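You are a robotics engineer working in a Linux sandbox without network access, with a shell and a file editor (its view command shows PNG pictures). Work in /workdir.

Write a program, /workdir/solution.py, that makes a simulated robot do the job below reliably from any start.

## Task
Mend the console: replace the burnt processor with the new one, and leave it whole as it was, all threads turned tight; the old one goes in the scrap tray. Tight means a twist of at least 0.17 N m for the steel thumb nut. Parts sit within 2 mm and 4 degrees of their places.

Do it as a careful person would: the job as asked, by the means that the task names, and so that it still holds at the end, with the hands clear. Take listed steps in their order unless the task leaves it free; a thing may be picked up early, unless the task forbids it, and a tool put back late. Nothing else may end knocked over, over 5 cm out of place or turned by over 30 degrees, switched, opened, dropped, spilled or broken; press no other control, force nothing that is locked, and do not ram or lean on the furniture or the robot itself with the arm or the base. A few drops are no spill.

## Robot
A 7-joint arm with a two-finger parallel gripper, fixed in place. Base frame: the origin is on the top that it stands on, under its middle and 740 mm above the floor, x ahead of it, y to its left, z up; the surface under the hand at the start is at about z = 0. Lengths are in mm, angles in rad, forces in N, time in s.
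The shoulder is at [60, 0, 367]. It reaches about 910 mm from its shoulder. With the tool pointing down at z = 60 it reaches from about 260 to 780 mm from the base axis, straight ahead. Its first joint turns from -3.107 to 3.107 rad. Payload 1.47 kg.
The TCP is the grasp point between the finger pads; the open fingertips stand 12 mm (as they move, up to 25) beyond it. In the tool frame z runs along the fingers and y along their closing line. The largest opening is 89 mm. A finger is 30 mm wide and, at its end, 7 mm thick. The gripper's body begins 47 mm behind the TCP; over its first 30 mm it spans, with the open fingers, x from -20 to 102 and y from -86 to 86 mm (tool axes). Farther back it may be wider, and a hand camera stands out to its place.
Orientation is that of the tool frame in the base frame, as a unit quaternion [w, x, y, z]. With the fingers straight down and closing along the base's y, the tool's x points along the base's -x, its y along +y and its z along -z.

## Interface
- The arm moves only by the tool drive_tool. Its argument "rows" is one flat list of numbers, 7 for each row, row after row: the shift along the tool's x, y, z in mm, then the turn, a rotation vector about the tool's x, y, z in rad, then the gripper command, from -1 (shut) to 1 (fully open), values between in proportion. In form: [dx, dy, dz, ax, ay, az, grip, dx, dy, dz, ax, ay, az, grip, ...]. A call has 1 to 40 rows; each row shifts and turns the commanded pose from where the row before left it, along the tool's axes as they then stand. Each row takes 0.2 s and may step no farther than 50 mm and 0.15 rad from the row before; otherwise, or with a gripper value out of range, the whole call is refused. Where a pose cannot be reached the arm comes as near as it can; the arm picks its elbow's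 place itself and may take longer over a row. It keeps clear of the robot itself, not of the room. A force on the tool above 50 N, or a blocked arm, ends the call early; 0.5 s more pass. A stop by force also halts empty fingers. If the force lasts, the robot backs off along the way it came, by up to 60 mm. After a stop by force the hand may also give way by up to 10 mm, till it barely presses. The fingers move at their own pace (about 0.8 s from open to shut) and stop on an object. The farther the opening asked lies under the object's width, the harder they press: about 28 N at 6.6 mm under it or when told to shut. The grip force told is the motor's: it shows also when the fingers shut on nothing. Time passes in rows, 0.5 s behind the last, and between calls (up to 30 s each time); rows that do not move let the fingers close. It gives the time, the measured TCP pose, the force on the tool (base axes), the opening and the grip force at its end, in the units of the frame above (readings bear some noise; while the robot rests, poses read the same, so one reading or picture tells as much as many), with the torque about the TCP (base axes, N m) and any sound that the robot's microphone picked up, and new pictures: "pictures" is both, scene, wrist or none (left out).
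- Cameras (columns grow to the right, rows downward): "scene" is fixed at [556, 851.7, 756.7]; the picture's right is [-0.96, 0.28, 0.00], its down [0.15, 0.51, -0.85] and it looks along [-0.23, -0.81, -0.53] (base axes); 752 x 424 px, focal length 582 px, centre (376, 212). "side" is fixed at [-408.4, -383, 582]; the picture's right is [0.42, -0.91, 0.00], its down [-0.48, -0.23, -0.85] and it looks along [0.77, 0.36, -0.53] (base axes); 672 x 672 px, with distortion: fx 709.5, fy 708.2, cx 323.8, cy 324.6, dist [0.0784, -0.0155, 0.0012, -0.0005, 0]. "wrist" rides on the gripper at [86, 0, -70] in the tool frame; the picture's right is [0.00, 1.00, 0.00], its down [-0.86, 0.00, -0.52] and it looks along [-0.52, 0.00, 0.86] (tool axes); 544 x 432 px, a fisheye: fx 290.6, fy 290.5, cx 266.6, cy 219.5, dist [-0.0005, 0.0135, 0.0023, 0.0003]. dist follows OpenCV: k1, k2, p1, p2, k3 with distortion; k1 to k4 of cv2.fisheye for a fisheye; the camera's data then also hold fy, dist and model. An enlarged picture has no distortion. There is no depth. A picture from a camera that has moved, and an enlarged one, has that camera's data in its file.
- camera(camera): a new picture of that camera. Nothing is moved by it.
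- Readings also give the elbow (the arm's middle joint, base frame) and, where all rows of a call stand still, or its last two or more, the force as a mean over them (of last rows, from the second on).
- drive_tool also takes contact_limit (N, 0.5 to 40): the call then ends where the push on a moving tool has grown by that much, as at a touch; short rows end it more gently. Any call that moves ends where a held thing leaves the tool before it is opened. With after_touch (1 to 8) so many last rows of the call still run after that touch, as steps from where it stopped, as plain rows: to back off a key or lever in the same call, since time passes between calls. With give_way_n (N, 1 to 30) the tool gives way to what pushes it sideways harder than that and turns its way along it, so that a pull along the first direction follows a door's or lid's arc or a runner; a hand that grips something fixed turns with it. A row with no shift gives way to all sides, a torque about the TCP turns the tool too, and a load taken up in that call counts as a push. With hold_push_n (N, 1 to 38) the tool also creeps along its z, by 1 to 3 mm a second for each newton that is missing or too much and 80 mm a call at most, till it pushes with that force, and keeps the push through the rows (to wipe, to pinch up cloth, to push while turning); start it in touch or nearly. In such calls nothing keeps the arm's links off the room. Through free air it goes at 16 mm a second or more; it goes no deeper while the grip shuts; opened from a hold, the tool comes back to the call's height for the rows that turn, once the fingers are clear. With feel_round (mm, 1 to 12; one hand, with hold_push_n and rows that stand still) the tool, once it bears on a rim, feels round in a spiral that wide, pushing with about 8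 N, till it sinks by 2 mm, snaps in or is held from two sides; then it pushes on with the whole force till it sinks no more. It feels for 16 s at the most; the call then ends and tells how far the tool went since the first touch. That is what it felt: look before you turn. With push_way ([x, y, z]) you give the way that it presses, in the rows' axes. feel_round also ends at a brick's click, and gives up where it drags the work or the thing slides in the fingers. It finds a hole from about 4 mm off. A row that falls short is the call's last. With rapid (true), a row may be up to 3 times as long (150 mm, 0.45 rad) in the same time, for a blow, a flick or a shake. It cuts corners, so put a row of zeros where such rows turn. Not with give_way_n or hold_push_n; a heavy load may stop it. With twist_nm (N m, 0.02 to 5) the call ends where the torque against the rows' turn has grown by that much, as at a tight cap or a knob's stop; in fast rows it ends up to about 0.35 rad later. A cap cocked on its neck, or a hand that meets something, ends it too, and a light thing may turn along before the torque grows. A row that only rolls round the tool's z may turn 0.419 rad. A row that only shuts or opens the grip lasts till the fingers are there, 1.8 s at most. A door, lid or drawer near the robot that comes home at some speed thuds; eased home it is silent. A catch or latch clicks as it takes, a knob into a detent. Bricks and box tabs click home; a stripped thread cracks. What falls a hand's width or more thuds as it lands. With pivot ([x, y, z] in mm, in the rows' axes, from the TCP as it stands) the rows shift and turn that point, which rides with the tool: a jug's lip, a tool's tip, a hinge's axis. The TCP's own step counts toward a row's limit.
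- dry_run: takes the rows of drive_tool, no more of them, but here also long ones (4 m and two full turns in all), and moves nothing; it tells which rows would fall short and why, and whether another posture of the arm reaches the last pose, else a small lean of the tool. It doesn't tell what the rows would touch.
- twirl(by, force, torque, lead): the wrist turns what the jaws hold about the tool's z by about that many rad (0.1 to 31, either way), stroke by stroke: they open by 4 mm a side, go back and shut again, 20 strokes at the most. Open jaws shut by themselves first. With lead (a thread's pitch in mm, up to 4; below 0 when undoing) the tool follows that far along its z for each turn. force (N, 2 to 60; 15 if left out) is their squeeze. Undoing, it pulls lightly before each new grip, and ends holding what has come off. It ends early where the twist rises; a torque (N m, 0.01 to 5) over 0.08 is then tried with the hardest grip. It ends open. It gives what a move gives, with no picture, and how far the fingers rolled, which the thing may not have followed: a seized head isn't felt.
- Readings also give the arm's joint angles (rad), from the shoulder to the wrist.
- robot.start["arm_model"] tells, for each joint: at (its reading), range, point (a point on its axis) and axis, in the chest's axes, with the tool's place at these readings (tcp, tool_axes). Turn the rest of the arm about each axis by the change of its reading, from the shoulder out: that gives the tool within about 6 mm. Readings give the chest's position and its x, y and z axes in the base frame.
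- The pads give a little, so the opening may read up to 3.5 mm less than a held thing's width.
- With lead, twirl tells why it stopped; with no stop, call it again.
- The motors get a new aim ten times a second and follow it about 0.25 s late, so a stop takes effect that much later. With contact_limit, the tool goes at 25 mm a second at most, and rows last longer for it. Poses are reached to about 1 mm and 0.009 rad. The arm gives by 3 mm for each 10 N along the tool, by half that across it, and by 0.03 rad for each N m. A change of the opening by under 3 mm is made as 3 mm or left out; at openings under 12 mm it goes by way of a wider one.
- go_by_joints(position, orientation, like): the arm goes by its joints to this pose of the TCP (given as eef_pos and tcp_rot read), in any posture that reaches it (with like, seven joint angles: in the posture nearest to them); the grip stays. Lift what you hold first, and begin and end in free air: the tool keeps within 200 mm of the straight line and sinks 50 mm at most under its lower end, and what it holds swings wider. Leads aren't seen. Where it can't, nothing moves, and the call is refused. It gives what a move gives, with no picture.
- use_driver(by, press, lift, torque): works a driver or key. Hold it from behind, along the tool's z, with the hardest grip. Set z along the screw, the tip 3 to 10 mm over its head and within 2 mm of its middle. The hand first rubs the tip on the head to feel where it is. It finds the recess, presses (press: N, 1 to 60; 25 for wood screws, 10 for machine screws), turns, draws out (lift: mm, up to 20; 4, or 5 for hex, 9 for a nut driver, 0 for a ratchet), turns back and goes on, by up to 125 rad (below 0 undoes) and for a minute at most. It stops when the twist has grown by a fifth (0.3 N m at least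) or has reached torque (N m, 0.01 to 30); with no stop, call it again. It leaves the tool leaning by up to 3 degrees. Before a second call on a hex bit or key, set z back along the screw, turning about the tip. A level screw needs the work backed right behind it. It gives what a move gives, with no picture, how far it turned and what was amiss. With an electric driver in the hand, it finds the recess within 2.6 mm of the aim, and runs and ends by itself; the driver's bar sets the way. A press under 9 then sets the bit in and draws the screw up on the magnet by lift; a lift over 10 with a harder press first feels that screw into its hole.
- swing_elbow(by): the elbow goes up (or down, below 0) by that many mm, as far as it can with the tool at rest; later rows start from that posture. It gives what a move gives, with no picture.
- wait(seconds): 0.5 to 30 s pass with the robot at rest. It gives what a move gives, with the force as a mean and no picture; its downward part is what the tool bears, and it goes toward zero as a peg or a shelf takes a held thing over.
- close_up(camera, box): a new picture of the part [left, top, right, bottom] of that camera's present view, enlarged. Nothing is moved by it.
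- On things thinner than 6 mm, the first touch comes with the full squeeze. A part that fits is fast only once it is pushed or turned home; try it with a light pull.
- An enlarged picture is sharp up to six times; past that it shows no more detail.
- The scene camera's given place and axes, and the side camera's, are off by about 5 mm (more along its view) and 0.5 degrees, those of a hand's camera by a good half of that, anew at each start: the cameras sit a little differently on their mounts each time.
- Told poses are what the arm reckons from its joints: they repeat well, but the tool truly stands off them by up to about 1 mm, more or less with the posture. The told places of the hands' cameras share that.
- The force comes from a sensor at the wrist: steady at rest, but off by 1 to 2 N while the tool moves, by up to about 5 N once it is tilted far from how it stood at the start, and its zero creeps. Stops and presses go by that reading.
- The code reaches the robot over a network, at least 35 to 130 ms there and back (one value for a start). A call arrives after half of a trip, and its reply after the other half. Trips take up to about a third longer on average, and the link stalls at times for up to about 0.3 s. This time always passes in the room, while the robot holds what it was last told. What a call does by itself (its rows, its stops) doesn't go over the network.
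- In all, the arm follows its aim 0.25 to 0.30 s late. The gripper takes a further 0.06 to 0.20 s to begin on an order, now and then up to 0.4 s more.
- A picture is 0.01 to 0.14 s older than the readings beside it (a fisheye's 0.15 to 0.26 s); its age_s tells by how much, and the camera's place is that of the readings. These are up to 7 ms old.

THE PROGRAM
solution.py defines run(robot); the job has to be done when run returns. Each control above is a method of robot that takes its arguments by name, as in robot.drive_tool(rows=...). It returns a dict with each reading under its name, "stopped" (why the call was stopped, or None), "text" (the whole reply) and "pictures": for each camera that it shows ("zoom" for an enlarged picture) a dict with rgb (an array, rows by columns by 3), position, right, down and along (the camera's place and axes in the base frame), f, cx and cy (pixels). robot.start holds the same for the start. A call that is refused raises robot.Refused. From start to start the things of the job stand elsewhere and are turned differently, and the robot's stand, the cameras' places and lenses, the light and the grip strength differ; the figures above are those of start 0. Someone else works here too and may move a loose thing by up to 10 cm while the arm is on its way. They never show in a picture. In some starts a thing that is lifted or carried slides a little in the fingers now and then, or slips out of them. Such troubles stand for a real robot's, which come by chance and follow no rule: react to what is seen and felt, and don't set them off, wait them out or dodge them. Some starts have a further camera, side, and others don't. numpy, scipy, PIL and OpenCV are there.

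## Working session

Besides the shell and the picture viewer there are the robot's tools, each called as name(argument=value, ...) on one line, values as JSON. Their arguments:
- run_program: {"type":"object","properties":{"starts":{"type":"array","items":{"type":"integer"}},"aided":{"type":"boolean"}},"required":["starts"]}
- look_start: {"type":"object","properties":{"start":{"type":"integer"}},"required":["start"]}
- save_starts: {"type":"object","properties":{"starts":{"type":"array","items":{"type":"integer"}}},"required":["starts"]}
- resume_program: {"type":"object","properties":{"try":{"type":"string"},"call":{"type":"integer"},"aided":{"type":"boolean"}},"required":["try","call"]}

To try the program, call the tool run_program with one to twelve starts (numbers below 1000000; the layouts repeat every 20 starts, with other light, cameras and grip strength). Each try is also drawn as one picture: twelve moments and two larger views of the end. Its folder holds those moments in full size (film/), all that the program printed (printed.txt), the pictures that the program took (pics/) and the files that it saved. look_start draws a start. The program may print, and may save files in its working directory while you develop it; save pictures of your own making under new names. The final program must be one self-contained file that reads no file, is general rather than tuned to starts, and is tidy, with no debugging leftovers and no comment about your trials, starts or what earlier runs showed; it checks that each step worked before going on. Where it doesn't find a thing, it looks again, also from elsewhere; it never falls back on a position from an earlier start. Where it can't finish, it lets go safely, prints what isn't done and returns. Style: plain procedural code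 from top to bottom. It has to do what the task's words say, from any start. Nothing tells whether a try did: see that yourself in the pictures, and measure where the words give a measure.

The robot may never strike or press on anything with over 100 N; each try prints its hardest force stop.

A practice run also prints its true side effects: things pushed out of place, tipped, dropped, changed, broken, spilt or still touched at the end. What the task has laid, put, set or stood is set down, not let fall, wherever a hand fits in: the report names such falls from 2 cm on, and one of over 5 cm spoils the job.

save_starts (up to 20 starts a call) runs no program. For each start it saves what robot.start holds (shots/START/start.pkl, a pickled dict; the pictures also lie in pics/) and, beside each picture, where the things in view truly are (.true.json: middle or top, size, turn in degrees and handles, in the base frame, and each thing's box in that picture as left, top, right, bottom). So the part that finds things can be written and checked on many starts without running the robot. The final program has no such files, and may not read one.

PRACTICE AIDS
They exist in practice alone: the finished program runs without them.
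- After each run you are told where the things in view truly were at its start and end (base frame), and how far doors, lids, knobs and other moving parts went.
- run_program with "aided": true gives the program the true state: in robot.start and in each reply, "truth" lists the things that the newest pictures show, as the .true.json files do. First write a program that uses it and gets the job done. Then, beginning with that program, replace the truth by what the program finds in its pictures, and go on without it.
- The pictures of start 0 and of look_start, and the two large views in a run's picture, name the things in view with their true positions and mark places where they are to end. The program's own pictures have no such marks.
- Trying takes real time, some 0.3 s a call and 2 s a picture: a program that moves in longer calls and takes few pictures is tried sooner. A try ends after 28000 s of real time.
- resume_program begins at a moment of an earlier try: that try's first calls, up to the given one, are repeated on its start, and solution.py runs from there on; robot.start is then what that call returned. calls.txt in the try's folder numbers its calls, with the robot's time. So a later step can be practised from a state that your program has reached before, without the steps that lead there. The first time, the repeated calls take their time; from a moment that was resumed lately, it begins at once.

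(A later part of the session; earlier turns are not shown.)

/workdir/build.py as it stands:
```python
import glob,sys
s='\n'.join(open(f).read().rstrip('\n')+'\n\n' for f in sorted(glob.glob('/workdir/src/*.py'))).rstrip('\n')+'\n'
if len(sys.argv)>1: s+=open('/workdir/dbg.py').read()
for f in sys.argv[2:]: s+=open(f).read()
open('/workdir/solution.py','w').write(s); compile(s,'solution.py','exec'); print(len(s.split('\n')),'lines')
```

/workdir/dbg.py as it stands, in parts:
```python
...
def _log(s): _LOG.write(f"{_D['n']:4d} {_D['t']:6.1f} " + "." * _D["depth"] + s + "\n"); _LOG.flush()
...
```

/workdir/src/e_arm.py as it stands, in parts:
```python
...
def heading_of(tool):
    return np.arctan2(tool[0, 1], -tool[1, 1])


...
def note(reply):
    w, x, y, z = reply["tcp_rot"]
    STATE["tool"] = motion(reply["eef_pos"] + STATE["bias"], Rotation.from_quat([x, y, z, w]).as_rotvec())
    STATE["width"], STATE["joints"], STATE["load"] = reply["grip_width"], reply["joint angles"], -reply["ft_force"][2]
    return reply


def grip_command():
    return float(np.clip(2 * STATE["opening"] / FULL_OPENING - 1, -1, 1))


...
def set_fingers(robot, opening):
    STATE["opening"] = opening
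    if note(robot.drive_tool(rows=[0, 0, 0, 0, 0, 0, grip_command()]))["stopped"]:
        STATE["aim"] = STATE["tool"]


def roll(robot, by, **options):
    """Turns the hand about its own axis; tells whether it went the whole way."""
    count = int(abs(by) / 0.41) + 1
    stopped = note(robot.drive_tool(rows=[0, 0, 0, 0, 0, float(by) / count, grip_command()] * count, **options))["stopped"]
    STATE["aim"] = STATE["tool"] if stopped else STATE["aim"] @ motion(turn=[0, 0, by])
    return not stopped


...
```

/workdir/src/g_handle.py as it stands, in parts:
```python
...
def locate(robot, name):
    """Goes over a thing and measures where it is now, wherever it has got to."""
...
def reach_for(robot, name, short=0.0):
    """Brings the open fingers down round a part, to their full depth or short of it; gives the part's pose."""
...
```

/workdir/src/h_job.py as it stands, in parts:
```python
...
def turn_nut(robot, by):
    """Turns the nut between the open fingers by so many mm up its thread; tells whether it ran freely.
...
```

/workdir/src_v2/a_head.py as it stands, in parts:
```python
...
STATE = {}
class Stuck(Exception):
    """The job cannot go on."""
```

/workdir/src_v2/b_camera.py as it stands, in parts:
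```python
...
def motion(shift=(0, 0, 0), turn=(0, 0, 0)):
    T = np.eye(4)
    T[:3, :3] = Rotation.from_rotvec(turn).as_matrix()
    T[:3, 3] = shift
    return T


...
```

```bash
cd /workdir && grep -h "twirl" runs/016*/log.txt | sed 's/.*twirl//' | cut -c13-200 | awk '{$1="";$2="";$3=""; print}' | head -70; grep -v "< sight console\|< sight_on" runs/016_start41/log.txt | cut -c1-230 | awk '$1>=300 && $1<=350'
```

```text
   w37.7 F[0.7, -0.3, -0.8] j[-0.7 1.4] fingers rolled: 2.793 | strokes: 2
   w36.4 F[0.7, 0.0, -0.7] j[-0.6 1.4] fingers rolled: 2.793 | strokes: 2
   w36.4 F[0.5, 0.1, -0.7] j[-0.7 -1.3] fingers rolled: 0.017 | strokes: 2 | stopped: the twist at the wrist rose to the torque asked for
   w37.2 F[0.4, -0.2, -0.3] j[-0.4 -1.1] fingers rolled: 0.646 | strokes: 2 | stopped: the twist at the wrist rose to the torque asked for
   w36.4 F[0.9, 0.3, -1.2] j[-0.7 -1.3] fingers rolled: 0.017 | strokes: 2 | stopped: the twist at the wrist rose to the torque asked for
   w37.5 F[-0.4, 0.9, 1.1] j[-0.5 1.1] fingers rolled: 2.793 | strokes: 2
   w37.2 F[-0.3, 1.3, 1.3] j[-0.1 -0.7] fingers rolled: 0.367 | strokes: 2 | stopped: the twist at the wrist rose to the torque asked for
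   w37.2 F[-0.2, 1.1, 1.2] j[-0.4 1.2] fingers rolled: 2.793 | strokes: 2
   w36.3 F[-0.2, 0.8, 1.3] j[ 0.1 -1.1] fingers rolled: 0.017 | strokes: 2 | stopped: the twist at the wrist rose to the torque asked for
   w37.2 F[-0.5, 1.0, 1.2] j[ 0.1 -1.1] fingers rolled: 0.017 | strokes: 2 | stopped: the twist at the wrist rose to the torque asked for
   w37.2 F[-0.9, 0.3, 0.9] j[ 0.4 -1. ] fingers rolled: 0.75 | strokes: 2 | stopped: the twist at the wrist rose to the torque asked for
   w37.2 F[-1.2, -0.2, 0.7] j[ 0.5 -1. ] fingers rolled: 0.716 | strokes: 2 | stopped: the twist at the wrist rose to the torque asked for
   w37.2 F[-1.2, -0.1, 0.4] j[ 0.5 -1. ] fingers rolled: 0.262 | strokes: 2 | stopped: the twist at the wrist rose to the torque asked for
   w36.8 F[1.2, 0.7, -0.2] j[-0.6 1.6] fingers rolled: 2.793 | strokes: 2
   w37.6 F[0.8, 0.7, -0.5] j[-0.4 1.4] fingers rolled: 2.793 | strokes: 2
   w36.4 F[0.9, 0.6, -0.5] j[-0.5 0.1] fingers rolled: 1.92 | strokes: 3 | stopped: the twist at the wrist rose to the torque asked for
   w37.6 F[0.9, 0.5, 0.0] j[-0.4 1.4] fingers rolled: 2.793 | strokes: 2
   w37.2 F[0.9, 0.3, -0.3] j[-0.1 -1.2] fingers rolled: 0.017 | strokes: 2 | stopped: the twist at the wrist rose to the torque asked for
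   w36.8 F[0.8, 0.6, 0.4] j[-0.1 1.4] fingers rolled: 2.793 | strokes: 2
   w37.2 F[1.1, 0.5, -0.1] j[-0.3 -0.9] fingers rolled: 0.367 | strokes: 2 | stopped: the twist at the wrist rose to the torque asked for
   w36.3 F[0.4, 0.4, -0.8] j[-0.2 1.2] fingers rolled: 2.793 | strokes: 2
   w36.9 F[0.3, 0.5, -0.7] j[-0.3 1.4] fingers rolled: 2.793 | strokes: 2
   w36.9 F[0.6, 0.4, -0.9] j[-0.3 1.4] fingers rolled: 2.793 | strokes: 2
   w36.3 F[0.6, 0.4, -0.8] j[ 0.3 -1. ] fingers rolled: 0.0 | strokes: 2 | stopped: the twist at the wrist rose to the torque asked for
   w37.2 F[0.4, 0.2, -0.6] j[ 0.3 -1.1] fingers rolled: 0.017 | strokes: 2 | stopped: the twist at the wrist rose to the torque asked for
   w37.2 F[0.4, 0.7, -0.6] j[ 0.3 -1. ] fingers rolled: 0.017 | strokes: 2 | stopped: the twist at the wrist rose to the torque asked for
   w37.2 F[0.1, 0.0, 0.6] j[-1.5 0.7] fingers rolled: 2.793 | strokes: 2
   w36.4 F[0.4, -0.1, 0.7] j[-1.5 0.1] fingers rolled: 1.937 | strokes: 3 | stopped: the twist at the wrist rose to the torque asked for
   w37.2 F[0.3, 0.1, 0.3] j[-1. -1.2] fingers rolled: 0.646 | strokes: 2 | stopped: the twist at the wrist rose to the torque asked for
   w36.4 F[0.3, -0.1, 0.2] j[-1.6 -1.2] fingers rolled: 0.017 | strokes: 2 | stopped: the twist at the wrist rose to the torque asked for
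   w37.2 F[0.8, 0.2, 0.5] j[0.1 0. ] fingers rolled: 1.92 | strokes: 3 | stopped: the twist at the wrist rose to the torque asked for
   w37.6 F[0.8, 0.0, 0.6] j[-0.1 1.3] fingers rolled: 2.793 | strokes: 2
   w37.2 F[0.9, 0.3, 0.7] j[ 0.2 -0.9] fingers rolled: 0.017 | strokes: 2 | stopped: the twist at the wrist rose to the torque asked for
   w37.2 F[0.6, 0.1, 0.9] j[ 0.3 -0.9] fingers rolled: 0.349 | strokes: 2 | stopped: the twist at the wrist rose to the torque asked for
   w37.8 F[0.9, -0.2, -0.2] j[0. 1.2] fingers rolled: 2.793 | strokes: 2
   w37.1 F[0.8, -0.3, -0.1] j[0.2 0.7] fingers rolled: 1.466 | strokes: 3 | stopped: the twist at the wrist rose to the torque asked for
   w36.5 F[0.8, -0.2, -0.1] j[0.1 1.2] fingers rolled: 2.793 | strokes: 2
   w37.1 F[0.8, -0.3, -0.3] j[ 0.5 -0.6] fingers rolled: 0.489 | strokes: 2 | stopped: the twist at the wrist rose to the torque asked for
   w37.8 F[0.9, -0.3, -0.5] j[ 0.6 -1.1] fingers rolled: 0.017 | strokes: 2 | stopped: the twist at the wrist rose to the torque asked for
   w37.6 F[0.1, 0.3, -0.1] j[-0.9 0.9] fingers rolled: 2.793 | strokes: 2
   w37.6 F[0.1, 0.3, -0.7] j[-0.5 1.2] fingers rolled: 2.793 | strokes: 2
   w37.3 F[-0.1, 0.5, -0.2] j[-0.6 0.3] fingers rolled: 1.92 | strokes: 3 | stopped: the twist at the wrist rose to the torque asked for
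   w37.6 F[0.2, 0.9, -0.3] j[-0.2 1.2] fingers rolled: 2.793 | strokes: 2
   w37.3 F[-0.3, 0.5, -0.4] j[-0.5 -0.9] fingers rolled: 0.349 | strokes: 2 | stopped: the twist at the wrist rose to the torque asked for
   w37.3 F[0.1, 0.9, -0.4] j[-0.8 -1.2] fingers rolled: 0.017 | strokes: 2 | stopped: the twist at the wrist rose to the torque asked for
   w37.2 F[0.9, -0.2, 0.0] j[-0.3 1.2] fingers rolled: 2.793 | strokes: 2
   w37.2 F[1.0, -0.4, -0.2] j[ 0.1 -0.6] fingers rolled: 1.065 | strokes: 2 | stopped: the twist at the wrist rose to the torque asked for
   w37.2 F[0.8, -0.5, 0.0] j[ 0.2 -1.1] fingers rolled: 0.175 | strokes: 2 | stopped: the twist at the wrist rose to the torque asked for
   w37.2 F[1.0, -0.5, 0.0] j[ 0.2 -1. ] fingers rolled: 0.017 | strokes: 2 | stopped: the twist at the wrist rose to the torque asked for
   w37.6 F[0.1, 0.1, -0.8] j[-0.4 1.1] fingers rolled: 2.793 | strokes: 2
   w37.2 F[0.1, 0.2, -0.4] j[-0. -0.6] fingers rolled: 0.367 | strokes: 2 | stopped: the twist at the wrist rose to the torque asked for
   w36.4 F[0.1, 0.0, -0.4] j[-0.4 1.2] fingers rolled: 2.793 | strokes: 2
   w37.2 F[-0.1, 0.3, -0.6] j[ 0. -0.7] fingers rolled: 0.384 | strokes: 2 | stopped: the twist at the wrist rose to the torque asked for
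   w37.2 F[-0.2, 0.4, -0.4] j[ 0.1 -1. ] fingers rolled: 0.297 | strokes: 2 | stopped: the twist at the wrist rose to the torque asked for
   w37.2 F[-0.3, 0.2, 0.1] j[-0.7 0.2] fingers rolled: 1.92 | strokes: 3 | stopped: the twist at the wrist rose to the torque asked for
   w37.2 F[-0.3, 0.2, 0.3] j[-0.7 -0.8] fingers rolled: 1.03 | strokes: 2 | stopped: the twist at the wrist rose to the torque asked for
   w36.9 F[-0.2, 0.2, 0.5] j[-0.7 1.5] fingers rolled: 2.793 | strokes: 2
   w36.5 F[-0.1, 0.2, 0.5] j[-0.6 -1.3] fingers rolled: 0.017 | strokes: 2 | stopped: the twist at the wrist rose to the torque asked for
 300  436.1 ...< locate heat sink = P(530.5,-323.2,29.5 y0.5 t0.2) q[0.99, 0.99, 0.73] T[530.0, -324.0, 48.0]y-180.0t0
 311  449.7 ...< line_up H(530.5,-323.2,78.5 h0.5 l0.0) = None err [-0.03  0.63  0.4 ] [-4.  4.  1.]
 312  451.6 ..< reach_for heat sink = P(530.5,-323.2,29.5 y0.5 t0.2) H(530.1,-324.4,53.6 h0.6 l-0.2) j3 0.1
 315  454.6 ...< measure_held [2 2 0.20] = True [-0.18 -0.06 24.  ] [-1.  1. -0.] w51.9 q[0.85]
 316  455.9 ...< lower -10.00 6 = True H(530.1,-323.6,63.8 h0.6 l-0.0) F[0.0, 0.7, 0.3] [0.57 10.75 0.01]
 317  457.4 ....! drive_tool {'contact_limit': 6} [529.4, -323.7, 88.4] w41.7 F[0.0, 1.0, 1.2] j[ 0.1 -0.6] stopped in row 6: the held thing left the tool; the commanded pose is now the measured one
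 317  457.4 ...< lower -76.20 6 = False H(530.3,-323.6,88.4 h0.6 l-0.0) F[0.0, 1.0, 1.2] [0.39 35.35 0.01]
 319  461.6 ...< lower -51.90 6 = True H(529.7,-323.9,140.5 h0.6 l0.1) F[0.1, 1.0, 1.2] 
 319  461.6 ..< lift heat sink P(530.5,-323.2,29.5 y0.5 t0.2) = False 
 319  461.6 .< pick heat sink = False 
 319  461.6 .> pick heat sink
 324  465.1 ...< locate heat sink = P(530.6,-323.4,29.6 y0.3 t0.2) q[0.99, 0.99, 0.73] T[530.0, -324.0, 48.0]y-180.0t0
 330  473.6 ...< line_up H(530.6,-323.5,78.6 h0.3 l0.0) = None err [ 0.02 -0.04  0.43] [ 0. -2.  5.]
 331  475.6 ..< reach_for heat sink = P(530.6,-323.4,29.6 y0.3 t0.2) H(530.4,-323.6,53.4 h0.6 l0.1) j3 0.1
 334  478.4 ...< measure_held [2 2 0.20] = True [ 0.14  0.44 23.9 ] [-1. -1.  2.] w51.9 q[0.84]
 335  479.8 ...< lower -10.00 6 = True H(530.8,-323.9,63.3 h0.6 l0.0) F[-0.5, 1.7, -0.1] [1.18 10.24 0.01]
 336  483.5 ...< lower -76.70 6 = True H(530.6,-322.9,140.0 h0.6 l0.1) F[0.1, 1.1, 0.0] [0.38 86.95 0.01]
 336  483.5 ..< lift heat sink P(530.6,-323.4,29.6 y0.3 t0.2) = True 
 336  483.5 .< pick heat sink = True 
 336  483.5 .> park heat sink
 336  483.5 ..< free_place heat sink = P(308.6,-396.0,0.0 y0.1 t0.0) 
 339  487.0 ...< measure_held  = True [ 0.06  0.29 23.86] [-1. -0.  4.] w51.9 q[0.81]
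 341  494.2 ....! drive_tool {'contact_limit': 3} [307.9, -396.2, 24.6] w51.9 F[0.0, 1.1, 1.7] j[ 0. -1.] stopped in row 9: the force on the tool changed by as much as was asked; the commanded pose now lies on the row's line, as f
 341  494.2 ...< lower 18 3 = False H(308.8,-396.1,24.6 h0.3 l0.1) F[0.0, 1.1, 1.7] [233.28 -28.41 0.00]
 343  495.3 ...< measure_held  = True [-0.03  0.15 23.79] [-0. -1.  3.] w51.9 q[0.83]
 345  501.8 ...< lower -115.30 6 = True H(308.0,-395.9,140.8 h0.3 l0.1) F[-0.2, 1.1, 1.1] 
 345  501.8 ..< set_down P(308.6,-396.0,0.0 y0.1 t0.0) = True 
 345  501.8 .< park heat sink = None 
 348  504.1 ..< sight heat sink P(308.8,-396.2,0.8 y0.2 t0.1) = P(308.3,-396.1,0.0 y0.2 t0.0) q[0.99, 0.99, 0.99]
 348  504.1 .< locate heat sink = P(308.3,-396.1,0.0 y0.2 t0.0) q[0.99, 0.99, 0.99] T[308.0, -397.0, 19.0]y-180.0t0
 348  504.1 < take_off heat sink = None 
 348  504.1 > scrap burnt processor
```

```bash
cd /workdir && grep -h "at about" runs/*/log.txt runs/*/printed.txt | cut -c1-330 | head; grep -h "twirl" runs/*/log.txt | grep -o "stopped: .*" | sed 's/[0-9.]\+/N/g' | sort | uniq -c; grep -h -i "grasp_force\|grip force" runs/016_start40/calls.txt | head -3; head -c 600 runs/016_start40/calls.txt
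```

```text
 591 1418.3 .! twirl {'by': 31} [634.3, 175.9, 99.9] w36.4 F[0.5, -0.4, 0.0] j[-0.3  1.6] fingers rolled: 5.061 | strokes: 4 | stopped: it turns too hard, or the strokes slip, at about 0.21 N m
 547 1358.7 .! twirl {'by': 31} [473.8, -323.3, 97.3] w37.2 F[0.1, -0.6, 0.5] j[-0.8  2.6] fingers rolled: 19.024 | strokes: 8 | stopped: it turns too hard, or the strokes slip, at about 0.24 N m
     32 stopped: it has come off its thread and is still held
      2 stopped: it turns too hard, or the strokes slip, at about N N m
      1 stopped: the grip shut on nothing
    105 stopped: the twist at the wrist rose to the torque asked for
1 15.9 s drive_tool
2 17.1 s go_by_joints
3 18.2 s wait
4 18.4 s close_up
5 22.7 s drive_tool
6 23.9 s wait
7 24.0 s close_up
8 28.3 s drive_tool
9 29.4 s wait
10 29.6 s close_up
11 34.9 s drive_tool
12 36.0 s wait
13 36.2 s close_up
14 38.7 s drive_tool
15 39.9 s wait
16 40.0 s close_up
17 44.9 s drive_tool
18 46.0 s wait
19 46.2 s camera
20 47.8 s wait
21 47.9 s close_up
22 53.8 s drive_tool
23 54.9 s wait
24 55.0 s camera
25 56.9 s wait
26 57.0 s close_up
27 61.4 s drive_tool
28 62.5 s wait
29 62.7 s camera
30 66.3 s drive_tool
31 67.4 s wait
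32 67.6 s close_up
33 68.8 s wait
34 69.0 s clos
```

```bash
cd /workdir && grep -l "at about" runs/*/log.txt; cat > x_t.py <<'EOF'
def _rows(robot, by, count, **o):
    r = note(robot.drive_tool(rows=[0, 0, 0, 0, 0, by / count, grip_command()] * count, **o))
    STATE["aim"] = STATE["tool"] if r["stopped"] else STATE["aim"] @ motion(turn=[0, 0, by])
    _log(f"ROLL {by} {o} j7 {STATE['joints'][6]:.2f} h {np.degrees(heading_of(STATE['tool'])):.1f} T{r['ft_torque']} F{r['ft_force']} w{r['grip_width']} g{r['grasp_force']} stop {bool(r['stopped'])}")
    return r
def survey(robot):
    name = "second nut"
    reach_for(robot, name, 2)
    roll(robot, 1.4 - STATE["joints"][6]); set_fingers(robot, 0); _rows(robot, 0.0, 2)
    for k in range(5): _rows(robot, -0.06, 1)
    _rows(robot, -2.4, 6); set_fingers(robot, 33.5)
    turn_nut(robot, 0.3)
    for k in range(4):
        roll(robot, -1.4 - STATE["joints"][6]); set_fingers(robot, 0); _rows(robot, 0.0, 2)
        r = _rows(robot, 2.8, 40, twist_nm=0.25); _rows(robot, 0.0, 2)
        set_fingers(robot, 33.5)
        if r["stopped"]: break
    locate(robot, name); reach_for(robot, name, 2)
    roll(robot, -1.4 - STATE["joints"][6]); set_fingers(robot, 0); _rows(robot, 0.0, 2)
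    for k in range(14): _rows(robot, 0.1, 2)
    set_fingers(robot, 33.5); locate(robot, name)
    raise Stuck("short")
EOF
python3 build.py debug x_t.py
```

```text
runs/009_start6/log.txt
runs/011_start32/log.txt
1458 lines
```

run_program(starts=[6,32,43,45,40,48], aided=true)

```text
start 6: the program ran to its end; ended at 166 s after 103 calls; force stops 0; side effects: none; picture: runs/017_start6/film.png
truly, at the start (base frame, mm): new processor middle [734.0, 440.0, 15.0], turned -135.0 degrees; heat sink middle [675.0, 216.0, 47.0], turned -135.0 degrees; cooling fan middle [675.0, 216.0, 62.0], turned -135.0 degrees; steel thumb nut middle [714.0, 256.0, 76.0], turned -135.0 degrees; steel thumb nut middle [635.0, 177.0, 76.0], turned -135.0 degrees; scrap tray top [453.0, 108.0, 4.0], turned 49.0 degrees; sound card middle [418.0, -102.0, 37.0], turned -135.0 degrees; memory card middle [450.0, -70.0, 37.0], turned -135.0 degrees; processor card middle [387.0, -134.0, 37.0], turned -135.0 degrees; leaflet middle [401.0, -415.0, 133.0], turned -135.0 degrees; video card middle [302.0, -35.0, 37.0], turned -135.0 degrees; leaflet middle [773.0, 9.0, 133.0], turned -133.0 degrees; scrap tray middle [453.0, 108.0, 11.0], turned -131.0 degrees; guide comb middle [179.0, -179.0, 18.0], turned -135.0 degrees; guide comb middle [147.0, -147.0, 18.0], turned -135.0 degrees
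truly, at the end (base frame, mm): new processor middle [734.0, 440.0, 15.0], turned -135.0 degrees; heat sink middle [675.0, 216.0, 47.0], turned -135.0 degrees; cooling fan middle [675.0, 216.0, 62.0], turned -135.0 degrees; steel thumb nut middle [714.0, 256.0, 76.0], turned -135.0 degrees; steel thumb nut middle [635.0, 177.0, 76.0], turned 157.0 degrees; scrap tray top [453.0, 108.0, 4.0], turned 49.0 degrees; open console middle [684.0, 206.0, 42.0], turned -135.0 degrees; leaflet middle [773.0, 9.0, 133.0], turned -133.0 degrees; scrap tray middle [453.0, 108.0, 11.0], turned -131.0 degrees; memory card middle [450.0, -70.0, 37.0], turned -135.0 degrees; sound card middle [418.0, -102.0, 37.0], turned -135.0 degrees; video card middle [302.0, -35.0, 37.0], turned -135.0 degrees
Stopped: short. Not done: take off first nut, take off second nut, take off fan, take off heat sink, scrap burnt processor, put on new processor, put on heat sink, put on fan, put on first nut, run down first nut, put on second nut, tighten second nut, tighten first nut, tighten second nut, scrap burnt processor
t 166.4 calls 103

start 32: the program ran to its end; ended at 155 s after 106 calls; force stops 0; side effects: none; picture: runs/017_start32/film.png
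truly, at the start (base frame, mm): new processor middle [730.0, -208.0, 15.0], turned -180.0 degrees; heat sink middle [530.0, -324.0, 47.0], turned 180.0 degrees; cooling fan middle [530.0, -324.0, 62.0], turned -180.0 degrees; steel thumb nut middle [586.0, -324.0, 76.0], turned -180.0 degrees; steel thumb nut middle [474.0, -324.0, 76.0], turned -180.0 degrees; scrap tray top [276.0, -365.0, 4.0], turned 8.0 degrees; memory card middle [169.0, -368.0, 37.0], turned -180.0 degrees; scrap tray middle [276.0, -365.0, 11.0], turned -172.0 degrees; sound card middle [124.0, -368.0, 37.0], turned -180.0 degrees; processor card middle [79.0, -368.0, 37.0], turned -180.0 degrees; leaflet middle [549.0, -555.0, 133.0], turned -177.0 degrees; video card middle [89.0, -238.0, 37.0], turned -180.0 degrees; open console middle [530.0, -338.0, 42.0], turned -180.0 degrees
truly, at the end (base frame, mm): new processor middle [730.0, -208.0, 15.0], turned -180.0 degrees; heat sink middle [530.0, -324.0, 47.0], turned -180.0 degrees; cooling fan middle [530.0, -324.0, 62.0], turned -180.0 degrees; steel thumb nut middle [586.0, -324.0, 76.0], turned -180.0 degrees; steel thumb nut middle [474.0, -324.0, 76.0], turned 109.0 degrees; scrap tray top [276.0, -365.0, 4.0], turned 8.0 degrees; open console middle [530.0, -338.0, 42.0], turned 180.0 degrees; leaflet middle [549.0, -555.0, 133.0], turned -177.0 degrees; scrap tray middle [276.0, -365.0, 11.0], turned -172.0 degrees; memory card middle [169.0, -368.0, 37.0], turned -180.0 degrees; sound card middle [124.0, -368.0, 37.0], turned -180.0 degrees; video card middle [89.0, -238.0, 37.0], turned -180.0 degrees
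Stopped: short. Not done: take off first nut, take off second nut, take off fan, take off heat sink, scrap burnt processor, put on new processor, put on heat sink, put on fan, put on first nut, run down first nut, put on second nut, tighten second nut, tighten first nut, tighten second nut, scrap burnt processor
t 155.0 calls 106

start 43: the program ran to its end; ended at 165 s after 105 calls; force stops 0; side effects: none; picture: runs/017_start43/film.png
truly, at the start (base frame, mm): new processor middle [416.0, 122.0, 15.0], turned -135.0 degrees; heat sink middle [356.0, -102.0, 47.0], turned -135.0 degrees; cooling fan middle [356.0, -102.0, 62.0], turned -135.0 degrees; steel thumb nut middle [396.0, -62.0, 76.0], turned -135.0 degrees; steel thumb nut middle [317.0, -141.0, 76.0], turned -135.0 degrees; scrap tray top [226.0, -249.0, 4.0], turned 17.0 degrees; open console middle [366.0, -112.0, 42.0], turned -135.0 degrees; leaflet middle [522.0, -288.0, 133.0], turned -134.0 degrees; red plug middle [650.0, 129.0, 6.0], turned 45.0 degrees; red patch lead middle [585.0, 219.0, 3.0]; red plug middle [674.0, 153.0, 6.0], turned 45.0 degrees; blue plug middle [699.0, 179.0, 6.0], turned 45.0 degrees; blue patch lead middle [634.0, 268.0, 3.0]; blue plug middle [723.0, 203.0, 6.0], turned 45.0 degrees
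truly, at the end (base frame, mm): new processor middle [416.0, 122.0, 15.0], turned -135.0 degrees; heat sink middle [356.0, -102.0, 47.0], turned -135.0 degrees; cooling fan middle [356.0, -102.0, 62.0], turned -135.0 degrees; steel thumb nut middle [396.0, -62.0, 76.0], turned -135.0 degrees; steel thumb nut middle [316.0, -141.0, 76.0], turned 154.0 degrees; scrap tray top [226.0, -249.0, 4.0], turned 17.0 degrees; open console middle [366.0, -112.0, 42.0], turned -135.0 degrees; scrap tray middle [226.0, -249.0, 11.0], turned -163.0 degrees; leaflet middle [522.0, -288.0, 133.0], turned -134.0 degrees; memory card middle [132.0, -388.0, 37.0], turned -135.0 degrees; sound card middle [100.0, -420.0, 37.0], turned -135.0 degrees; video card middle [-17.0, -353.0, 37.0], turned -135.0 degrees
Stopped: short. Not done: take off first nut, take off second nut, take off fan, take off heat sink, scrap burnt processor, put on new processor, put on heat sink, put on fan, put on first nut, run down first nut, put on second nut, tighten second nut, tighten first nut, tighten second nut, scrap burnt processor
t 165.2 calls 105

start 45: the program ran to its end; ended at 162 s after 100 calls; force stops 0; side effects: none; picture: runs/017_start45/film.png
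truly, at the start (base frame, mm): new processor middle [380.0, 86.0, 15.0], turned -135.0 degrees; heat sink middle [321.0, -137.0, 47.0], turned -135.0 degrees; cooling fan middle [321.0, -137.0, 62.0], turned -135.0 degrees; steel thumb nut middle [361.0, -98.0, 76.0], turned -135.0 degrees; steel thumb nut middle [281.0, -177.0, 76.0], turned -135.0 degrees; scrap tray top [137.0, -253.0, 4.0], turned 41.0 degrees; red plug middle [614.0, 94.0, 6.0], turned 45.0 degrees; red patch lead middle [549.0, 183.0, 3.0]; open console middle [331.0, -147.0, 42.0], turned -135.0 degrees; red plug middle [639.0, 118.0, 6.0], turned 45.0 degrees; blue plug middle [664.0, 143.0, 6.0], turned 45.0 degrees; leaflet middle [508.0, -277.0, 133.0], turned -129.0 degrees; blue patch lead middle [598.0, 233.0, 3.0]; blue plug middle [688.0, 167.0, 6.0], turned 45.0 degrees
truly, at the end (base frame, mm): new processor middle [380.0, 86.0, 15.0], turned -135.0 degrees; heat sink middle [321.0, -137.0, 47.0], turned -135.0 degrees; cooling fan middle [321.0, -137.0, 62.0], turned -135.0 degrees; steel thumb nut middle [361.0, -98.0, 76.0], turned -135.0 degrees; steel thumb nut middle [281.0, -177.0, 76.0], turned 154.0 degrees; scrap tray top [137.0, -253.0, 4.0], turned 41.0 degrees; open console middle [331.0, -147.0, 42.0], turned -135.0 degrees; leaflet middle [508.0, -277.0, 133.0], turned -129.0 degrees; scrap tray middle [137.0, -253.0, 11.0], turned -139.0 degrees; memory card middle [97.0, -424.0, 37.0], turned -135.0 degrees; sound card middle [65.0, -456.0, 37.0], turned -135.0 degrees; video card middle [-52.0, -388.0, 37.0], turned -135.0 degrees
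Stopped: short. Not done: take off first nut, take off second nut, take off fan, take off heat sink, scrap burnt processor, put on new processor, put on heat sink, put on fan, put on first nut, run down first nut, put on second nut, tighten second nut, tighten first nut, tighten second nut, scrap burnt processor
t 162.1 calls 100

start 40: the program ran to its end; ended at 173 s after 112 calls; force stops 0; side effects: none; picture: runs/017_start40/film.png
truly, at the start (base frame, mm): new processor middle [380.0, 86.0, 15.0], turned -135.0 degrees; heat sink middle [321.0, -137.0, 47.0], turned -135.0 degrees; cooling fan middle [321.0, -137.0, 62.0], turned -135.0 degrees; steel thumb nut middle [361.0, -98.0, 76.0], turned -135.0 degrees; steel thumb nut middle [281.0, -177.0, 76.0], turned -135.0 degrees; scrap tray top [137.0, -309.0, 4.0], turned 47.0 degrees; leaflet middle [489.0, -317.0, 133.0], turned -133.0 degrees; open console middle [331.0, -147.0, 42.0], turned -135.0 degrees; scrap tray middle [137.0, -309.0, 11.0], turned -133.0 degrees; memory card middle [97.0, -424.0, 37.0], turned -135.0 degrees; sound card middle [65.0, -456.0, 37.0], turned -135.0 degrees
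truly, at the end (base frame, mm): new processor middle [380.0, 86.0, 15.0], turned -135.0 degrees; heat sink middle [321.0, -137.0, 47.0], turned -135.0 degrees; cooling fan middle [321.0, -137.0, 62.0], turned -135.0 degrees; steel thumb nut middle [361.0, -98.0, 76.0], turned -135.0 degrees; steel thumb nut middle [281.0, -177.0, 76.0], turned 154.0 degrees; scrap tray top [137.0, -309.0, 4.0], turned 47.0 degrees; open console middle [331.0, -147.0, 42.0], turned -135.0 degrees; leaflet middle [489.0, -317.0, 133.0], turned -133.0 degrees; scrap tray middle [137.0, -309.0, 11.0], turned -133.0 degrees; memory card middle [97.0, -424.0, 37.0], turned -135.0 degrees; sound card middle [65.0, -456.0, 37.0], turned -135.0 degrees; video card middle [-52.0, -388.0, 37.0], turned -135.0 degrees
Stopped: short. Not done: take off first nut, take off second nut, take off fan, take off heat sink, scrap burnt processor, put on new processor, put on heat sink, put on fan, put on first nut, run down first nut, put on second nut, tighten second nut, tighten first nut, tighten second nut, scrap burnt processor
t 172.5 calls 112

start 48: the program ran to its end; ended at 157 s after 99 calls; force stops 0; side effects: none; picture: runs/017_start48/film.png
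truly, at the start (base frame, mm): new processor middle [310.0, 86.0, 15.0], turned -135.0 degrees; heat sink middle [250.0, -137.0, 47.0], turned -135.0 degrees; cooling fan middle [250.0, -137.0, 62.0], turned -135.0 degrees; steel thumb nut middle [290.0, -98.0, 76.0], turned -135.0 degrees; steel thumb nut middle [211.0, -177.0, 76.0], turned -135.0 degrees; scrap tray top [99.0, -274.0, 4.0], turned 17.0 degrees; leaflet middle [445.0, -283.0, 133.0], turned -136.0 degrees; red plug middle [544.0, 94.0, 6.0], turned 45.0 degrees; red plug middle [568.0, 118.0, 6.0], turned 45.0 degrees; open console middle [260.0, -147.0, 42.0], turned -135.0 degrees; blue plug middle [593.0, 143.0, 6.0], turned 45.0 degrees; red patch lead middle [479.0, 183.0, 3.0]; blue plug middle [617.0, 167.0, 6.0], turned 45.0 degrees; blue patch lead middle [528.0, 233.0, 3.0]
truly, at the end (base frame, mm): new processor middle [310.0, 86.0, 15.0], turned -135.0 degrees; heat sink middle [250.0, -137.0, 47.0], turned -135.0 degrees; cooling fan middle [250.0, -137.0, 62.0], turned -135.0 degrees; steel thumb nut middle [290.0, -98.0, 76.0], turned -135.0 degrees; steel thumb nut middle [211.0, -177.0, 76.0], turned 153.0 degrees; scrap tray top [99.0, -274.0, 4.0], turned 17.0 degrees; open console middle [260.0, -147.0, 42.0], turned -135.0 degrees; scrap tray middle [99.0, -274.0, 11.0], turned -163.0 degrees; leaflet middle [445.0, -283.0, 133.0], turned -136.0 degrees; memory card middle [26.0, -424.0, 37.0], turned -135.0 degrees; sound card middle [-6.0, -456.0, 37.0], turned -135.0 degrees; video card middle [-123.0, -388.0, 37.0], turned -135.0 degrees
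Stopped: short. Not done: take off first nut, take off second nut, take off fan, take off heat sink, scrap burnt processor, put on new processor, put on heat sink, put on fan, put on first nut, run down first nut, put on second nut, tighten second nut, tighten first nut, tighten second nut, scrap burnt processor
t 157.0 calls 99
```

```bash
cd /workdir; for s in 6 32 43; do echo == $s; grep "ROLL\|< locate\|! drive" runs/017_start$s/log.txt | cut -c13-200 | sed 's/ F\[[^]]*\]//; s/stopped in row/row/' | cut -c1-150; done
```

```text
== 6
.< locate second nut = P(635.4,176.1,70.2 y45.0 t0.1) q[0.89, 0.89, 0.88] T[714.0, 256.0, 76.0]y-135.0t0 T[635.0, 177.0, 76.0]y-135.0t0
ROLL 0.0 {} j7 1.19 h -52.8 T[0.11, -0.09, 0.0] w24.4 g27.8 stop False
ROLL -0.06 {} j7 1.13 h -49.2 T[0.15, -0.15, -0.09] w24.4 g27.8 stop False
ROLL -0.06 {} j7 1.08 h -45.8 T[0.12, -0.02, -0.09] w24.4 g28.0 stop False
ROLL -0.06 {} j7 1.03 h -42.2 T[0.08, -0.12, -0.01] w24.4 g27.5 stop False
ROLL -0.06 {} j7 0.98 h -39.2 T[-0.13, 0.1, -0.07] w24.4 g28.2 stop False
ROLL -0.06 {} j7 0.92 h -35.5 T[0.14, -0.08, -0.08] w24.4 g27.1 stop False
ROLL -2.4 {} j7 -1.20 h 102.3 T[-0.05, -0.06, -0.03] w24.4 g27.7 stop False
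ROLL 0.0 {} j7 -1.38 h 114.3 T[0.0, 0.04, -0.01] w24.4 g27.1 stop False
ROLL 2.8 {'twist_nm': 0.25} j7 1.09 h -46.4 T[0.1, -0.07, 0.0] w23.9 g27.6 stop False
ROLL 0.0 {} j7 1.09 h -46.4 T[0.04, -0.03, 0.01] w23.9 g28.2 stop False
ROLL 0.0 {} j7 -1.09 h 96.3 T[0.02, 0.05, -0.03] w24.4 g28.4 stop False
ROLL 2.8 {'twist_nm': 0.25} j7 1.36 h -63.9 T[0.02, -0.03, 0.1] w24.4 g28.4 stop False
ROLL 0.0 {} j7 1.36 h -64.0 T[0.01, -0.03, 0.07] w24.4 g27.7 stop False
ROLL 0.0 {} j7 -1.05 h 93.9 T[0.06, -0.16, -0.05] w24.4 g27.8 stop False
! drive_tool {} [635.2, 177.1, 98.3] w23.9 j[ 0.4 -0.7] row 6: the torque grew by the amount asked; the commanded pose is now the measured one
ROLL 2.8 {'twist_nm': 0.25} j7 -0.74 h 74.3 T[0.01, -0.01, -0.18] w23.9 g28.0 stop True
ROLL 0.0 {} j7 -0.75 h 74.3 T[-0.01, 0.06, 0.01] w23.9 g28.0 stop False
< locate second nut = P(635.2,176.1,70.1 y45.0 t0.1) q[0.9, 0.92, 0.2] T[714.0, 256.0, 76.0]y-135.0t0 T[635.0, 177.0, 76.0]y-180.0t0
.< locate second nut = P(635.2,176.1,70.1 y45.0 t0.1) q[0.88, 0.86, 0.36] T[714.0, 256.0, 76.0]y-135.0t0 T[635.0, 177.0, 76.0]y-180.0t0
ROLL 0.0 {} j7 -1.28 h 108.0 T[0.1, -0.14, -0.03] w23.9 g27.8 stop False
ROLL 0.1 {} j7 -1.19 h 102.8 T[0.05, -0.08, 0.26] w23.9 g28.0 stop False
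ROLL 0.1 {} j7 -1.10 h 96.8 T[0.05, 0.05, 0.21] w23.9 g28.1 stop False
ROLL 0.1 {} j7 -1.02 h 91.3 T[0.01, -0.2, 0.18] w23.9 g27.2 stop False
ROLL 0.1 {} j7 -0.93 h 85.7 T[0.0, -0.08, 0.23] w24.4 g28.3 stop False
ROLL 0.1 {} j7 -0.84 h 79.9 T[0.04, 0.01, 0.31] w24.4 g28.0 stop False
ROLL 0.1 {} j7 -0.75 h 74.0 T[0.04, 0.05, 0.22] w24.4 g27.6 stop False
ROLL 0.1 {} j7 -0.67 h 68.5 T[-0.02, -0.01, 0.21] w24.8 g28.1 stop False
ROLL 0.1 {} j7 -0.57 h 62.3 T[0.05, 0.06, 0.02] w24.8 g27.7 stop False
ROLL 0.1 {} j7 -0.48 h 56.7 T[0.03, 0.05, 0.01] w24.4 g27.6 stop False
ROLL 0.1 {} j7 -0.40 h 51.2 T[-0.01, -0.03, 0.24] w23.9 g27.9 stop False
ROLL 0.1 {} j7 -0.31 h 45.5 T[0.03, -0.03, 0.33] w24.4 g27.8 stop False
ROLL 0.1 {} j7 -0.23 h 39.7 T[-0.02, -0.08, 0.24] w24.8 g28.2 stop False
ROLL 0.1 {} j7 -0.13 h 33.7 T[0.0, -0.03, 0.19] w24.8 g28.0 stop False
ROLL 0.1 {} j7 -0.05 h 28.1 T[0.07, 0.03, 0.02] w24.4 g27.7 stop False
< locate second nut = P(635.1,176.2,70.2 y44.9 t0.1) q[0.81, 0.8, 0.76] T[714.0, 256.0, 76.0]y-135.0t0 T[635.0, 177.0, 76.0]y157.0t0
== 32
.< locate second nut = P(474.9,-323.5,70.1 y0.1 t0.0) q[0.92, 0.93, 0.16] T[586.0, -324.0, 76.0]y-180.0t0 T[474.0, -324.0, 76.0]y-180.0t0
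ROLL 0.0 {} j7 1.14 h -115.5 T[-0.04, -0.04, 0.05] w24.8 g27.9 stop False
ROLL -0.06 {} j7 1.09 h -112.0 T[0.06, 0.16, -0.05] w24.8 g27.6 stop False
ROLL -0.06 {} j7 1.04 h -109.0 T[-0.06, -0.04, -0.01] w24.8 g28.1 stop False
ROLL -0.06 {} j7 0.99 h -105.4 T[0.03, 0.12, -0.02] w24.8 g27.4 stop False
ROLL -0.06 {} j7 0.93 h -101.6 T[-0.02, 0.01, 0.0] w24.8 g28.3 stop False
ROLL -0.06 {} j7 0.88 h -98.3 T[-0.08, -0.19, -0.01] w24.8 g27.9 stop False
ROLL -2.4 {} j7 -1.21 h 39.3 T[0.04, 0.02, 0.01] w24.8 g27.7 stop False
ROLL 0.0 {} j7 -1.37 h 49.8 T[0.02, 0.05, -0.01] w24.8 g28.4 stop False
ROLL 2.8 {'twist_nm': 0.25} j7 1.06 h -110.6 T[-0.05, -0.03, 0.02] w24.8 g27.8 stop False
ROLL 0.0 {} j7 1.06 h -110.6 T[-0.02, -0.07, 0.01] w24.8 g27.6 stop False
ROLL 0.0 {} j7 -1.06 h 30.3 T[0.01, 0.08, 0.0] w24.4 g27.7 stop False
ROLL 2.8 {'twist_nm': 0.25} j7 1.35 h -129.7 T[-0.08, -0.06, 0.12] w23.9 g27.8 stop False
ROLL 0.0 {} j7 1.35 h -129.8 T[0.05, 0.01, 0.07] w23.9 g27.8 stop False
ROLL 0.0 {} j7 -1.04 h 27.9 T[0.19, 0.14, -0.03] w24.4 g28.1 stop False
! drive_tool {} [474.7, -324.1, 98.2] w23.9 j[ 0.1 -0.7] row 7: the torque grew by the amount asked; the commanded pose is now the measured one
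ROLL 2.8 {'twist_nm': 0.25} j7 -0.70 h 5.2 T[0.05, -0.02, -0.11] w23.9 g28.0 stop True
ROLL 0.0 {} j7 -0.70 h 5.4 T[0.09, -0.08, 0.02] w23.9 g27.3 stop False
< locate second nut = P(475.0,-323.5,70.1 y0.1 t0.0) q[0.9, 0.87, 0.19] T[586.0, -324.0, 76.0]y-180.0t0 T[474.0, -324.0, 76.0]y141.0t0
.< locate second nut = P(475.0,-323.5,70.2 y0.1 t0.0) q[0.87, 0.86, 0.17] T[586.0, -324.0, 76.0]y-180.0t0 T[474.0, -324.0, 76.0]y141.0t0
ROLL 0.0 {} j7 -1.30 h 44.3 T[-0.07, -0.08, -0.01] w24.4 g28.5 stop False
ROLL 0.1 {} j7 -1.22 h 38.9 T[-0.01, -0.04, 0.1] w24.4 g28.6 stop False
ROLL 0.1 {} j7 -1.15 h 33.4 T[-0.06, -0.07, 0.22] w23.9 g28.2 stop False
ROLL 0.1 {} j7 -1.06 h 27.7 T[-0.07, 0.0, 0.19] w23.9 g27.7 stop False
ROLL 0.1 {} j7 -0.97 h 21.8 T[-0.02, 0.0, 0.29] w23.9 g27.8 stop False
ROLL 0.1 {} j7 -0.89 h 16.2 T[-0.08, -0.02, 0.32] w23.9 g28.3 stop False
ROLL 0.1 {} j7 -0.80 h 10.4 T[0.09, 0.0, 0.27] w24.4 g27.9 stop False
ROLL 0.1 {} j7 -0.71 h 4.9 T[0.08, 0.0, 0.36] w24.4 g28.2 stop False
ROLL 0.1 {} j7 -0.62 h -1.1 T[-0.03, -0.01, 0.31] w24.4 g28.1 stop False
ROLL 0.1 {} j7 -0.54 h -6.7 T[-0.05, 0.0, 0.17] w24.8 g28.1 stop False
ROLL 0.1 {} j7 -0.45 h -12.9 T[0.05, -0.02, 0.19] w24.8 g27.3 stop False
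ROLL 0.1 {} j7 -0.36 h -18.5 T[0.11, 0.01, 0.05] w24.4 g28.0 stop False
ROLL 0.1 {} j7 -0.28 h -24.0 T[0.07, 0.0, 0.18] w23.9 g28.1 stop False
ROLL 0.1 {} j7 -0.20 h -29.4 T[0.18, -0.07, 0.24] w24.4 g27.7 stop False
ROLL 0.1 {} j7 -0.11 h -35.2 T[-0.05, 0.07, 0.27] w24.4 g28.1 stop False
< locate second nut = P(475.1,-323.3,70.0 y0.1 t0.0) q[0.84, 0.87, 0.81] T[586.0, -324.0, 76.0]y-180.0t0 T[474.0, -324.0, 76.0]y109.0t0
== 43
.< locate second nut = P(316.8,-140.3,70.1 y45.0 t0.0) q[0.9, 0.9, 0.32] T[396.0, -62.0, 76.0]y-135.0t0 T[317.0, -141.0, 76.0]y-135.0t0
ROLL 0.0 {} j7 1.37 h -110.2 T[0.0, -0.1, -0.04] w24.8 g27.5 stop False
ROLL -0.06 {} j7 1.31 h -106.6 T[-0.05, -0.05, -0.07] w24.8 g27.9 stop False
ROLL -0.06 {} j7 1.26 h -103.4 T[0.03, -0.1, -0.07] w24.8 g28.0 stop False
ROLL -0.06 {} j7 1.20 h -100.1 T[0.0, -0.08, -0.06] w24.8 g28.1 stop False
ROLL -0.06 {} j7 1.15 h -96.6 T[0.02, -0.07, -0.06] w24.8 g28.0 stop False
ROLL -0.06 {} j7 1.08 h -92.9 T[-0.03, 0.12, 0.06] w24.8 g28.0 stop False
ROLL -2.4 {} j7 -1.30 h 44.7 T[-0.04, 0.05, -0.01] w24.8 g27.9 stop False
ROLL 0.0 {} j7 -1.39 h 50.4 T[0.02, 0.14, 0.03] w24.0 g27.8 stop False
ROLL 2.8 {'twist_nm': 0.25} j7 1.40 h -109.9 T[-0.04, 0.04, 0.0] w24.0 g28.3 stop False
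ROLL 0.0 {} j7 1.40 h -109.9 T[-0.14, 0.08, 0.02] w24.0 g28.4 stop False
ROLL 0.0 {} j7 -1.41 h 50.4 T[0.01, 0.11, 0.02] w24.8 g28.2 stop False
ROLL 2.8 {'twist_nm': 0.25} j7 1.39 h -110.0 T[-0.02, 0.1, 0.19] w24.0 g27.6 stop False
ROLL 0.0 {} j7 1.40 h -110.1 T[0.0, 0.09, 0.07] w24.0 g28.2 stop False
ROLL 0.0 {} j7 -1.39 h 49.5 T[0.06, 0.23, -0.02] w24.8 g28.7 stop False
! drive_tool {} [317.4, -141.0, 97.9] w24.0 j[-0.3 -0.9] row 8: the torque grew by the amount asked; the commanded pose is now the measured one
ROLL 2.8 {'twist_nm': 0.25} j7 -0.87 h 20.0 T[-0.03, 0.09, -0.18] w24.0 g27.6 stop True
ROLL 0.0 {} j7 -0.88 h 20.3 T[0.06, 0.09, -0.11] w24.0 g27.9 stop False
< locate second nut = P(316.5,-140.3,70.0 y44.9 t0.0) q[0.9, 0.91, 0.31] T[396.0, -62.0, 76.0]y-135.0t0 T[316.0, -141.0, 76.0]y-174.0t0
.< locate second nut = P(316.5,-140.2,70.1 y44.9 t0.0) q[0.91, 0.91, 0.9] T[396.0, -62.0, 76.0]y-135.0t0 T[316.0, -141.0, 76.0]y-174.0t0
ROLL 0.0 {} j7 -1.39 h 49.9 T[0.0, 0.19, 0.04] w24.0 g27.9 stop False
ROLL 0.1 {} j7 -1.30 h 44.7 T[-0.12, 0.06, 0.23] w24.0 g28.2 stop False
ROLL 0.1 {} j7 -1.20 h 38.9 T[0.01, 0.06, 0.24] w24.0 g27.6 stop False
ROLL 0.1 {} j7 -1.11 h 33.5 T[-0.11, 0.01, 0.27] w24.0 g28.3 stop False
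ROLL 0.1 {} j7 -1.01 h 27.8 T[-0.13, 0.08, 0.31] w24.4 g27.2 stop False
ROLL 0.1 {} j7 -0.91 h 22.1 T[0.1, 0.16, 0.29] w24.4 g27.8 stop False
ROLL 0.1 {} j7 -0.81 h 16.4 T[-0.05, 0.04, 0.36] w24.4 g28.0 stop False
ROLL 0.1 {} j7 -0.72 h 10.4 T[0.07, 0.09, 0.21] w24.8 g27.8 stop False
ROLL 0.1 {} j7 -0.63 h 4.6 T[-0.05, 0.02, 0.2] w24.8 g28.4 stop False
ROLL 0.1 {} j7 -0.52 h -1.5 T[-0.04, 0.1, 0.14] w24.4 g28.0 stop False
ROLL 0.1 {} j7 -0.39 h -7.2 T[-0.12, 0.06, 0.13] w24.0 g27.8 stop False
ROLL 0.1 {} j7 -0.31 h -12.4 T[-0.22, 0.11, 0.26] w24.0 g28.0 stop False
ROLL 0.1 {} j7 -0.23 h -18.2 T[-0.08, 0.05, 0.31] w24.4 g28.1 stop False
ROLL 0.1 {} j7 -0.12 h -24.1 T[-0.16, 0.08, 0.22] w24.8 g27.6 stop False
ROLL 0.1 {} j7 -0.02 h -30.1 T[-0.06, 0.06, 0.16] w24.8 g27.7 stop False
< locate second nut = P(316.4,-140.1,69.9 y44.8 t0.0) q[0.84, 0.86, 0.24] T[396.0, -62.0, 76.0]y-135.0t0 T[316.0, -141.0, 76.0]y154.0t0
```

```bash
cd /workdir && for s in 45 40 48; do echo == $s; grep "ROLL 2.8\|< locate" runs/017_start$s/log.txt | cut -c13-200 | sed 's/ F\[[^]]*\]//; s/q\[.*\]y-135.0t0 T/T/' | cut -c1-150; grep "ROLL 0.1" runs/017_start$s/log.txt | sed 's/.* T\[[^,]*,[^,]*, \([^]]*\)\].*/\1/' | tr '\n' ' '; echo; done; grep -h "< turn_nut -" runs/01[46]*/log.txt | awk '{print $NF}' | sort | uniq -c
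```

```text
== 45
.< locate second nut = P(281.0,-177.3,69.9 y44.8 t0.0) T[281.0, -177.0, 76.0]y-135.0t0
ROLL 2.8 {'twist_nm': 0.25} j7 1.38 h -118.2 T[0.04, -0.01, 0.0] w24.4 g28.4 stop False
ROLL 2.8 {'twist_nm': 0.25} j7 1.41 h -119.2 T[0.04, 0.0, 0.08] w24.0 g27.7 stop False
ROLL 2.8 {'twist_nm': 0.25} j7 -1.07 h 22.5 T[0.0, 0.02, -0.19] w24.0 g27.6 stop True
< locate second nut = P(280.7,-177.0,70.1 y44.7 t0.0) T[281.0, -177.0, 76.0]y-172.0t0
.< locate second nut = P(280.7,-177.0,69.9 y44.7 t0.0) T[281.0, -177.0, 76.0]y-172.0t0
< locate second nut = P(280.8,-177.0,69.6 y44.7 t0.0) T[281.0, -177.0, 76.0]y154.0t0
0.22 0.15 0.08 0.14 0.27 0.26 0.23 0.27 0.25 0.3 0.25 0.21 0.13 0.08 
== 40
.< locate second nut = P(281.0,-175.1,70.5 y45.2 t0.1) T[281.0, -177.0, 76.0]y-135.0t0
ROLL 2.8 {'twist_nm': 0.25} j7 1.38 h -118.5 T[-0.15, 0.06, 0.04] w24.4 g27.8 stop False
ROLL 2.8 {'twist_nm': 0.25} j7 1.41 h -119.5 T[-0.09, 0.1, 0.18] w23.9 g28.2 stop False
ROLL 2.8 {'twist_nm': 0.25} j7 -0.99 h 18.8 T[-0.17, 0.16, -0.14] w23.9 g27.9 stop True
< locate second nut = P(281.2,-175.3,70.4 y45.1 t0.1) T[281.0, -177.0, 76.0]y-176.0t0
.< locate second nut = P(281.2,-175.3,70.4 y45.1 t0.1) T[281.0, -177.0, 76.0]y-176.0t0
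< locate second nut = P(280.9,-175.2,70.3 y45.1 t0.1) T[281.0, -177.0, 76.0]y154.0t0
0.21 0.26 0.23 0.15 0.09 0.18 0.3 0.29 0.36 0.31 0.28 0.23 0.16 0.05 
== 48
.< locate second nut = P(211.9,-177.5,70.2 y45.1 t0.0) T[211.0, -177.0, 76.0]y-135.0t0
ROLL 2.8 {'twist_nm': 0.25} j7 1.15 h -105.3 T[-0.1, -0.05, 0.02] w24.4 g28.3 stop False
ROLL 2.8 {'twist_nm': 0.25} j7 1.36 h -119.1 T[-0.06, 0.2, 0.16] w24.1 g27.7 stop False
ROLL 2.8 {'twist_nm': 0.25} j7 -0.91 h 21.0 T[-0.05, 0.04, -0.18] w24.1 g27.8 stop True
< locate second nut = P(211.7,-177.2,70.0 y45.0 t0.0) T[211.0, -177.0, 76.0]y-173.0t0
.< locate second nut = P(211.7,-177.2,70.0 y45.0 t0.0) T[211.0, -177.0, 76.0]y-173.0t0
< locate second nut = P(211.8,-177.4,69.8 y45.0 t0.0) T[211.0, -177.0, 76.0]y153.0t0
0.22 0.28 0.26 0.29 0.31 0.35 0.3 0.25 0.1 0.08 0.17 0.37 0.26 0.21 
      2 False
     43 True
```

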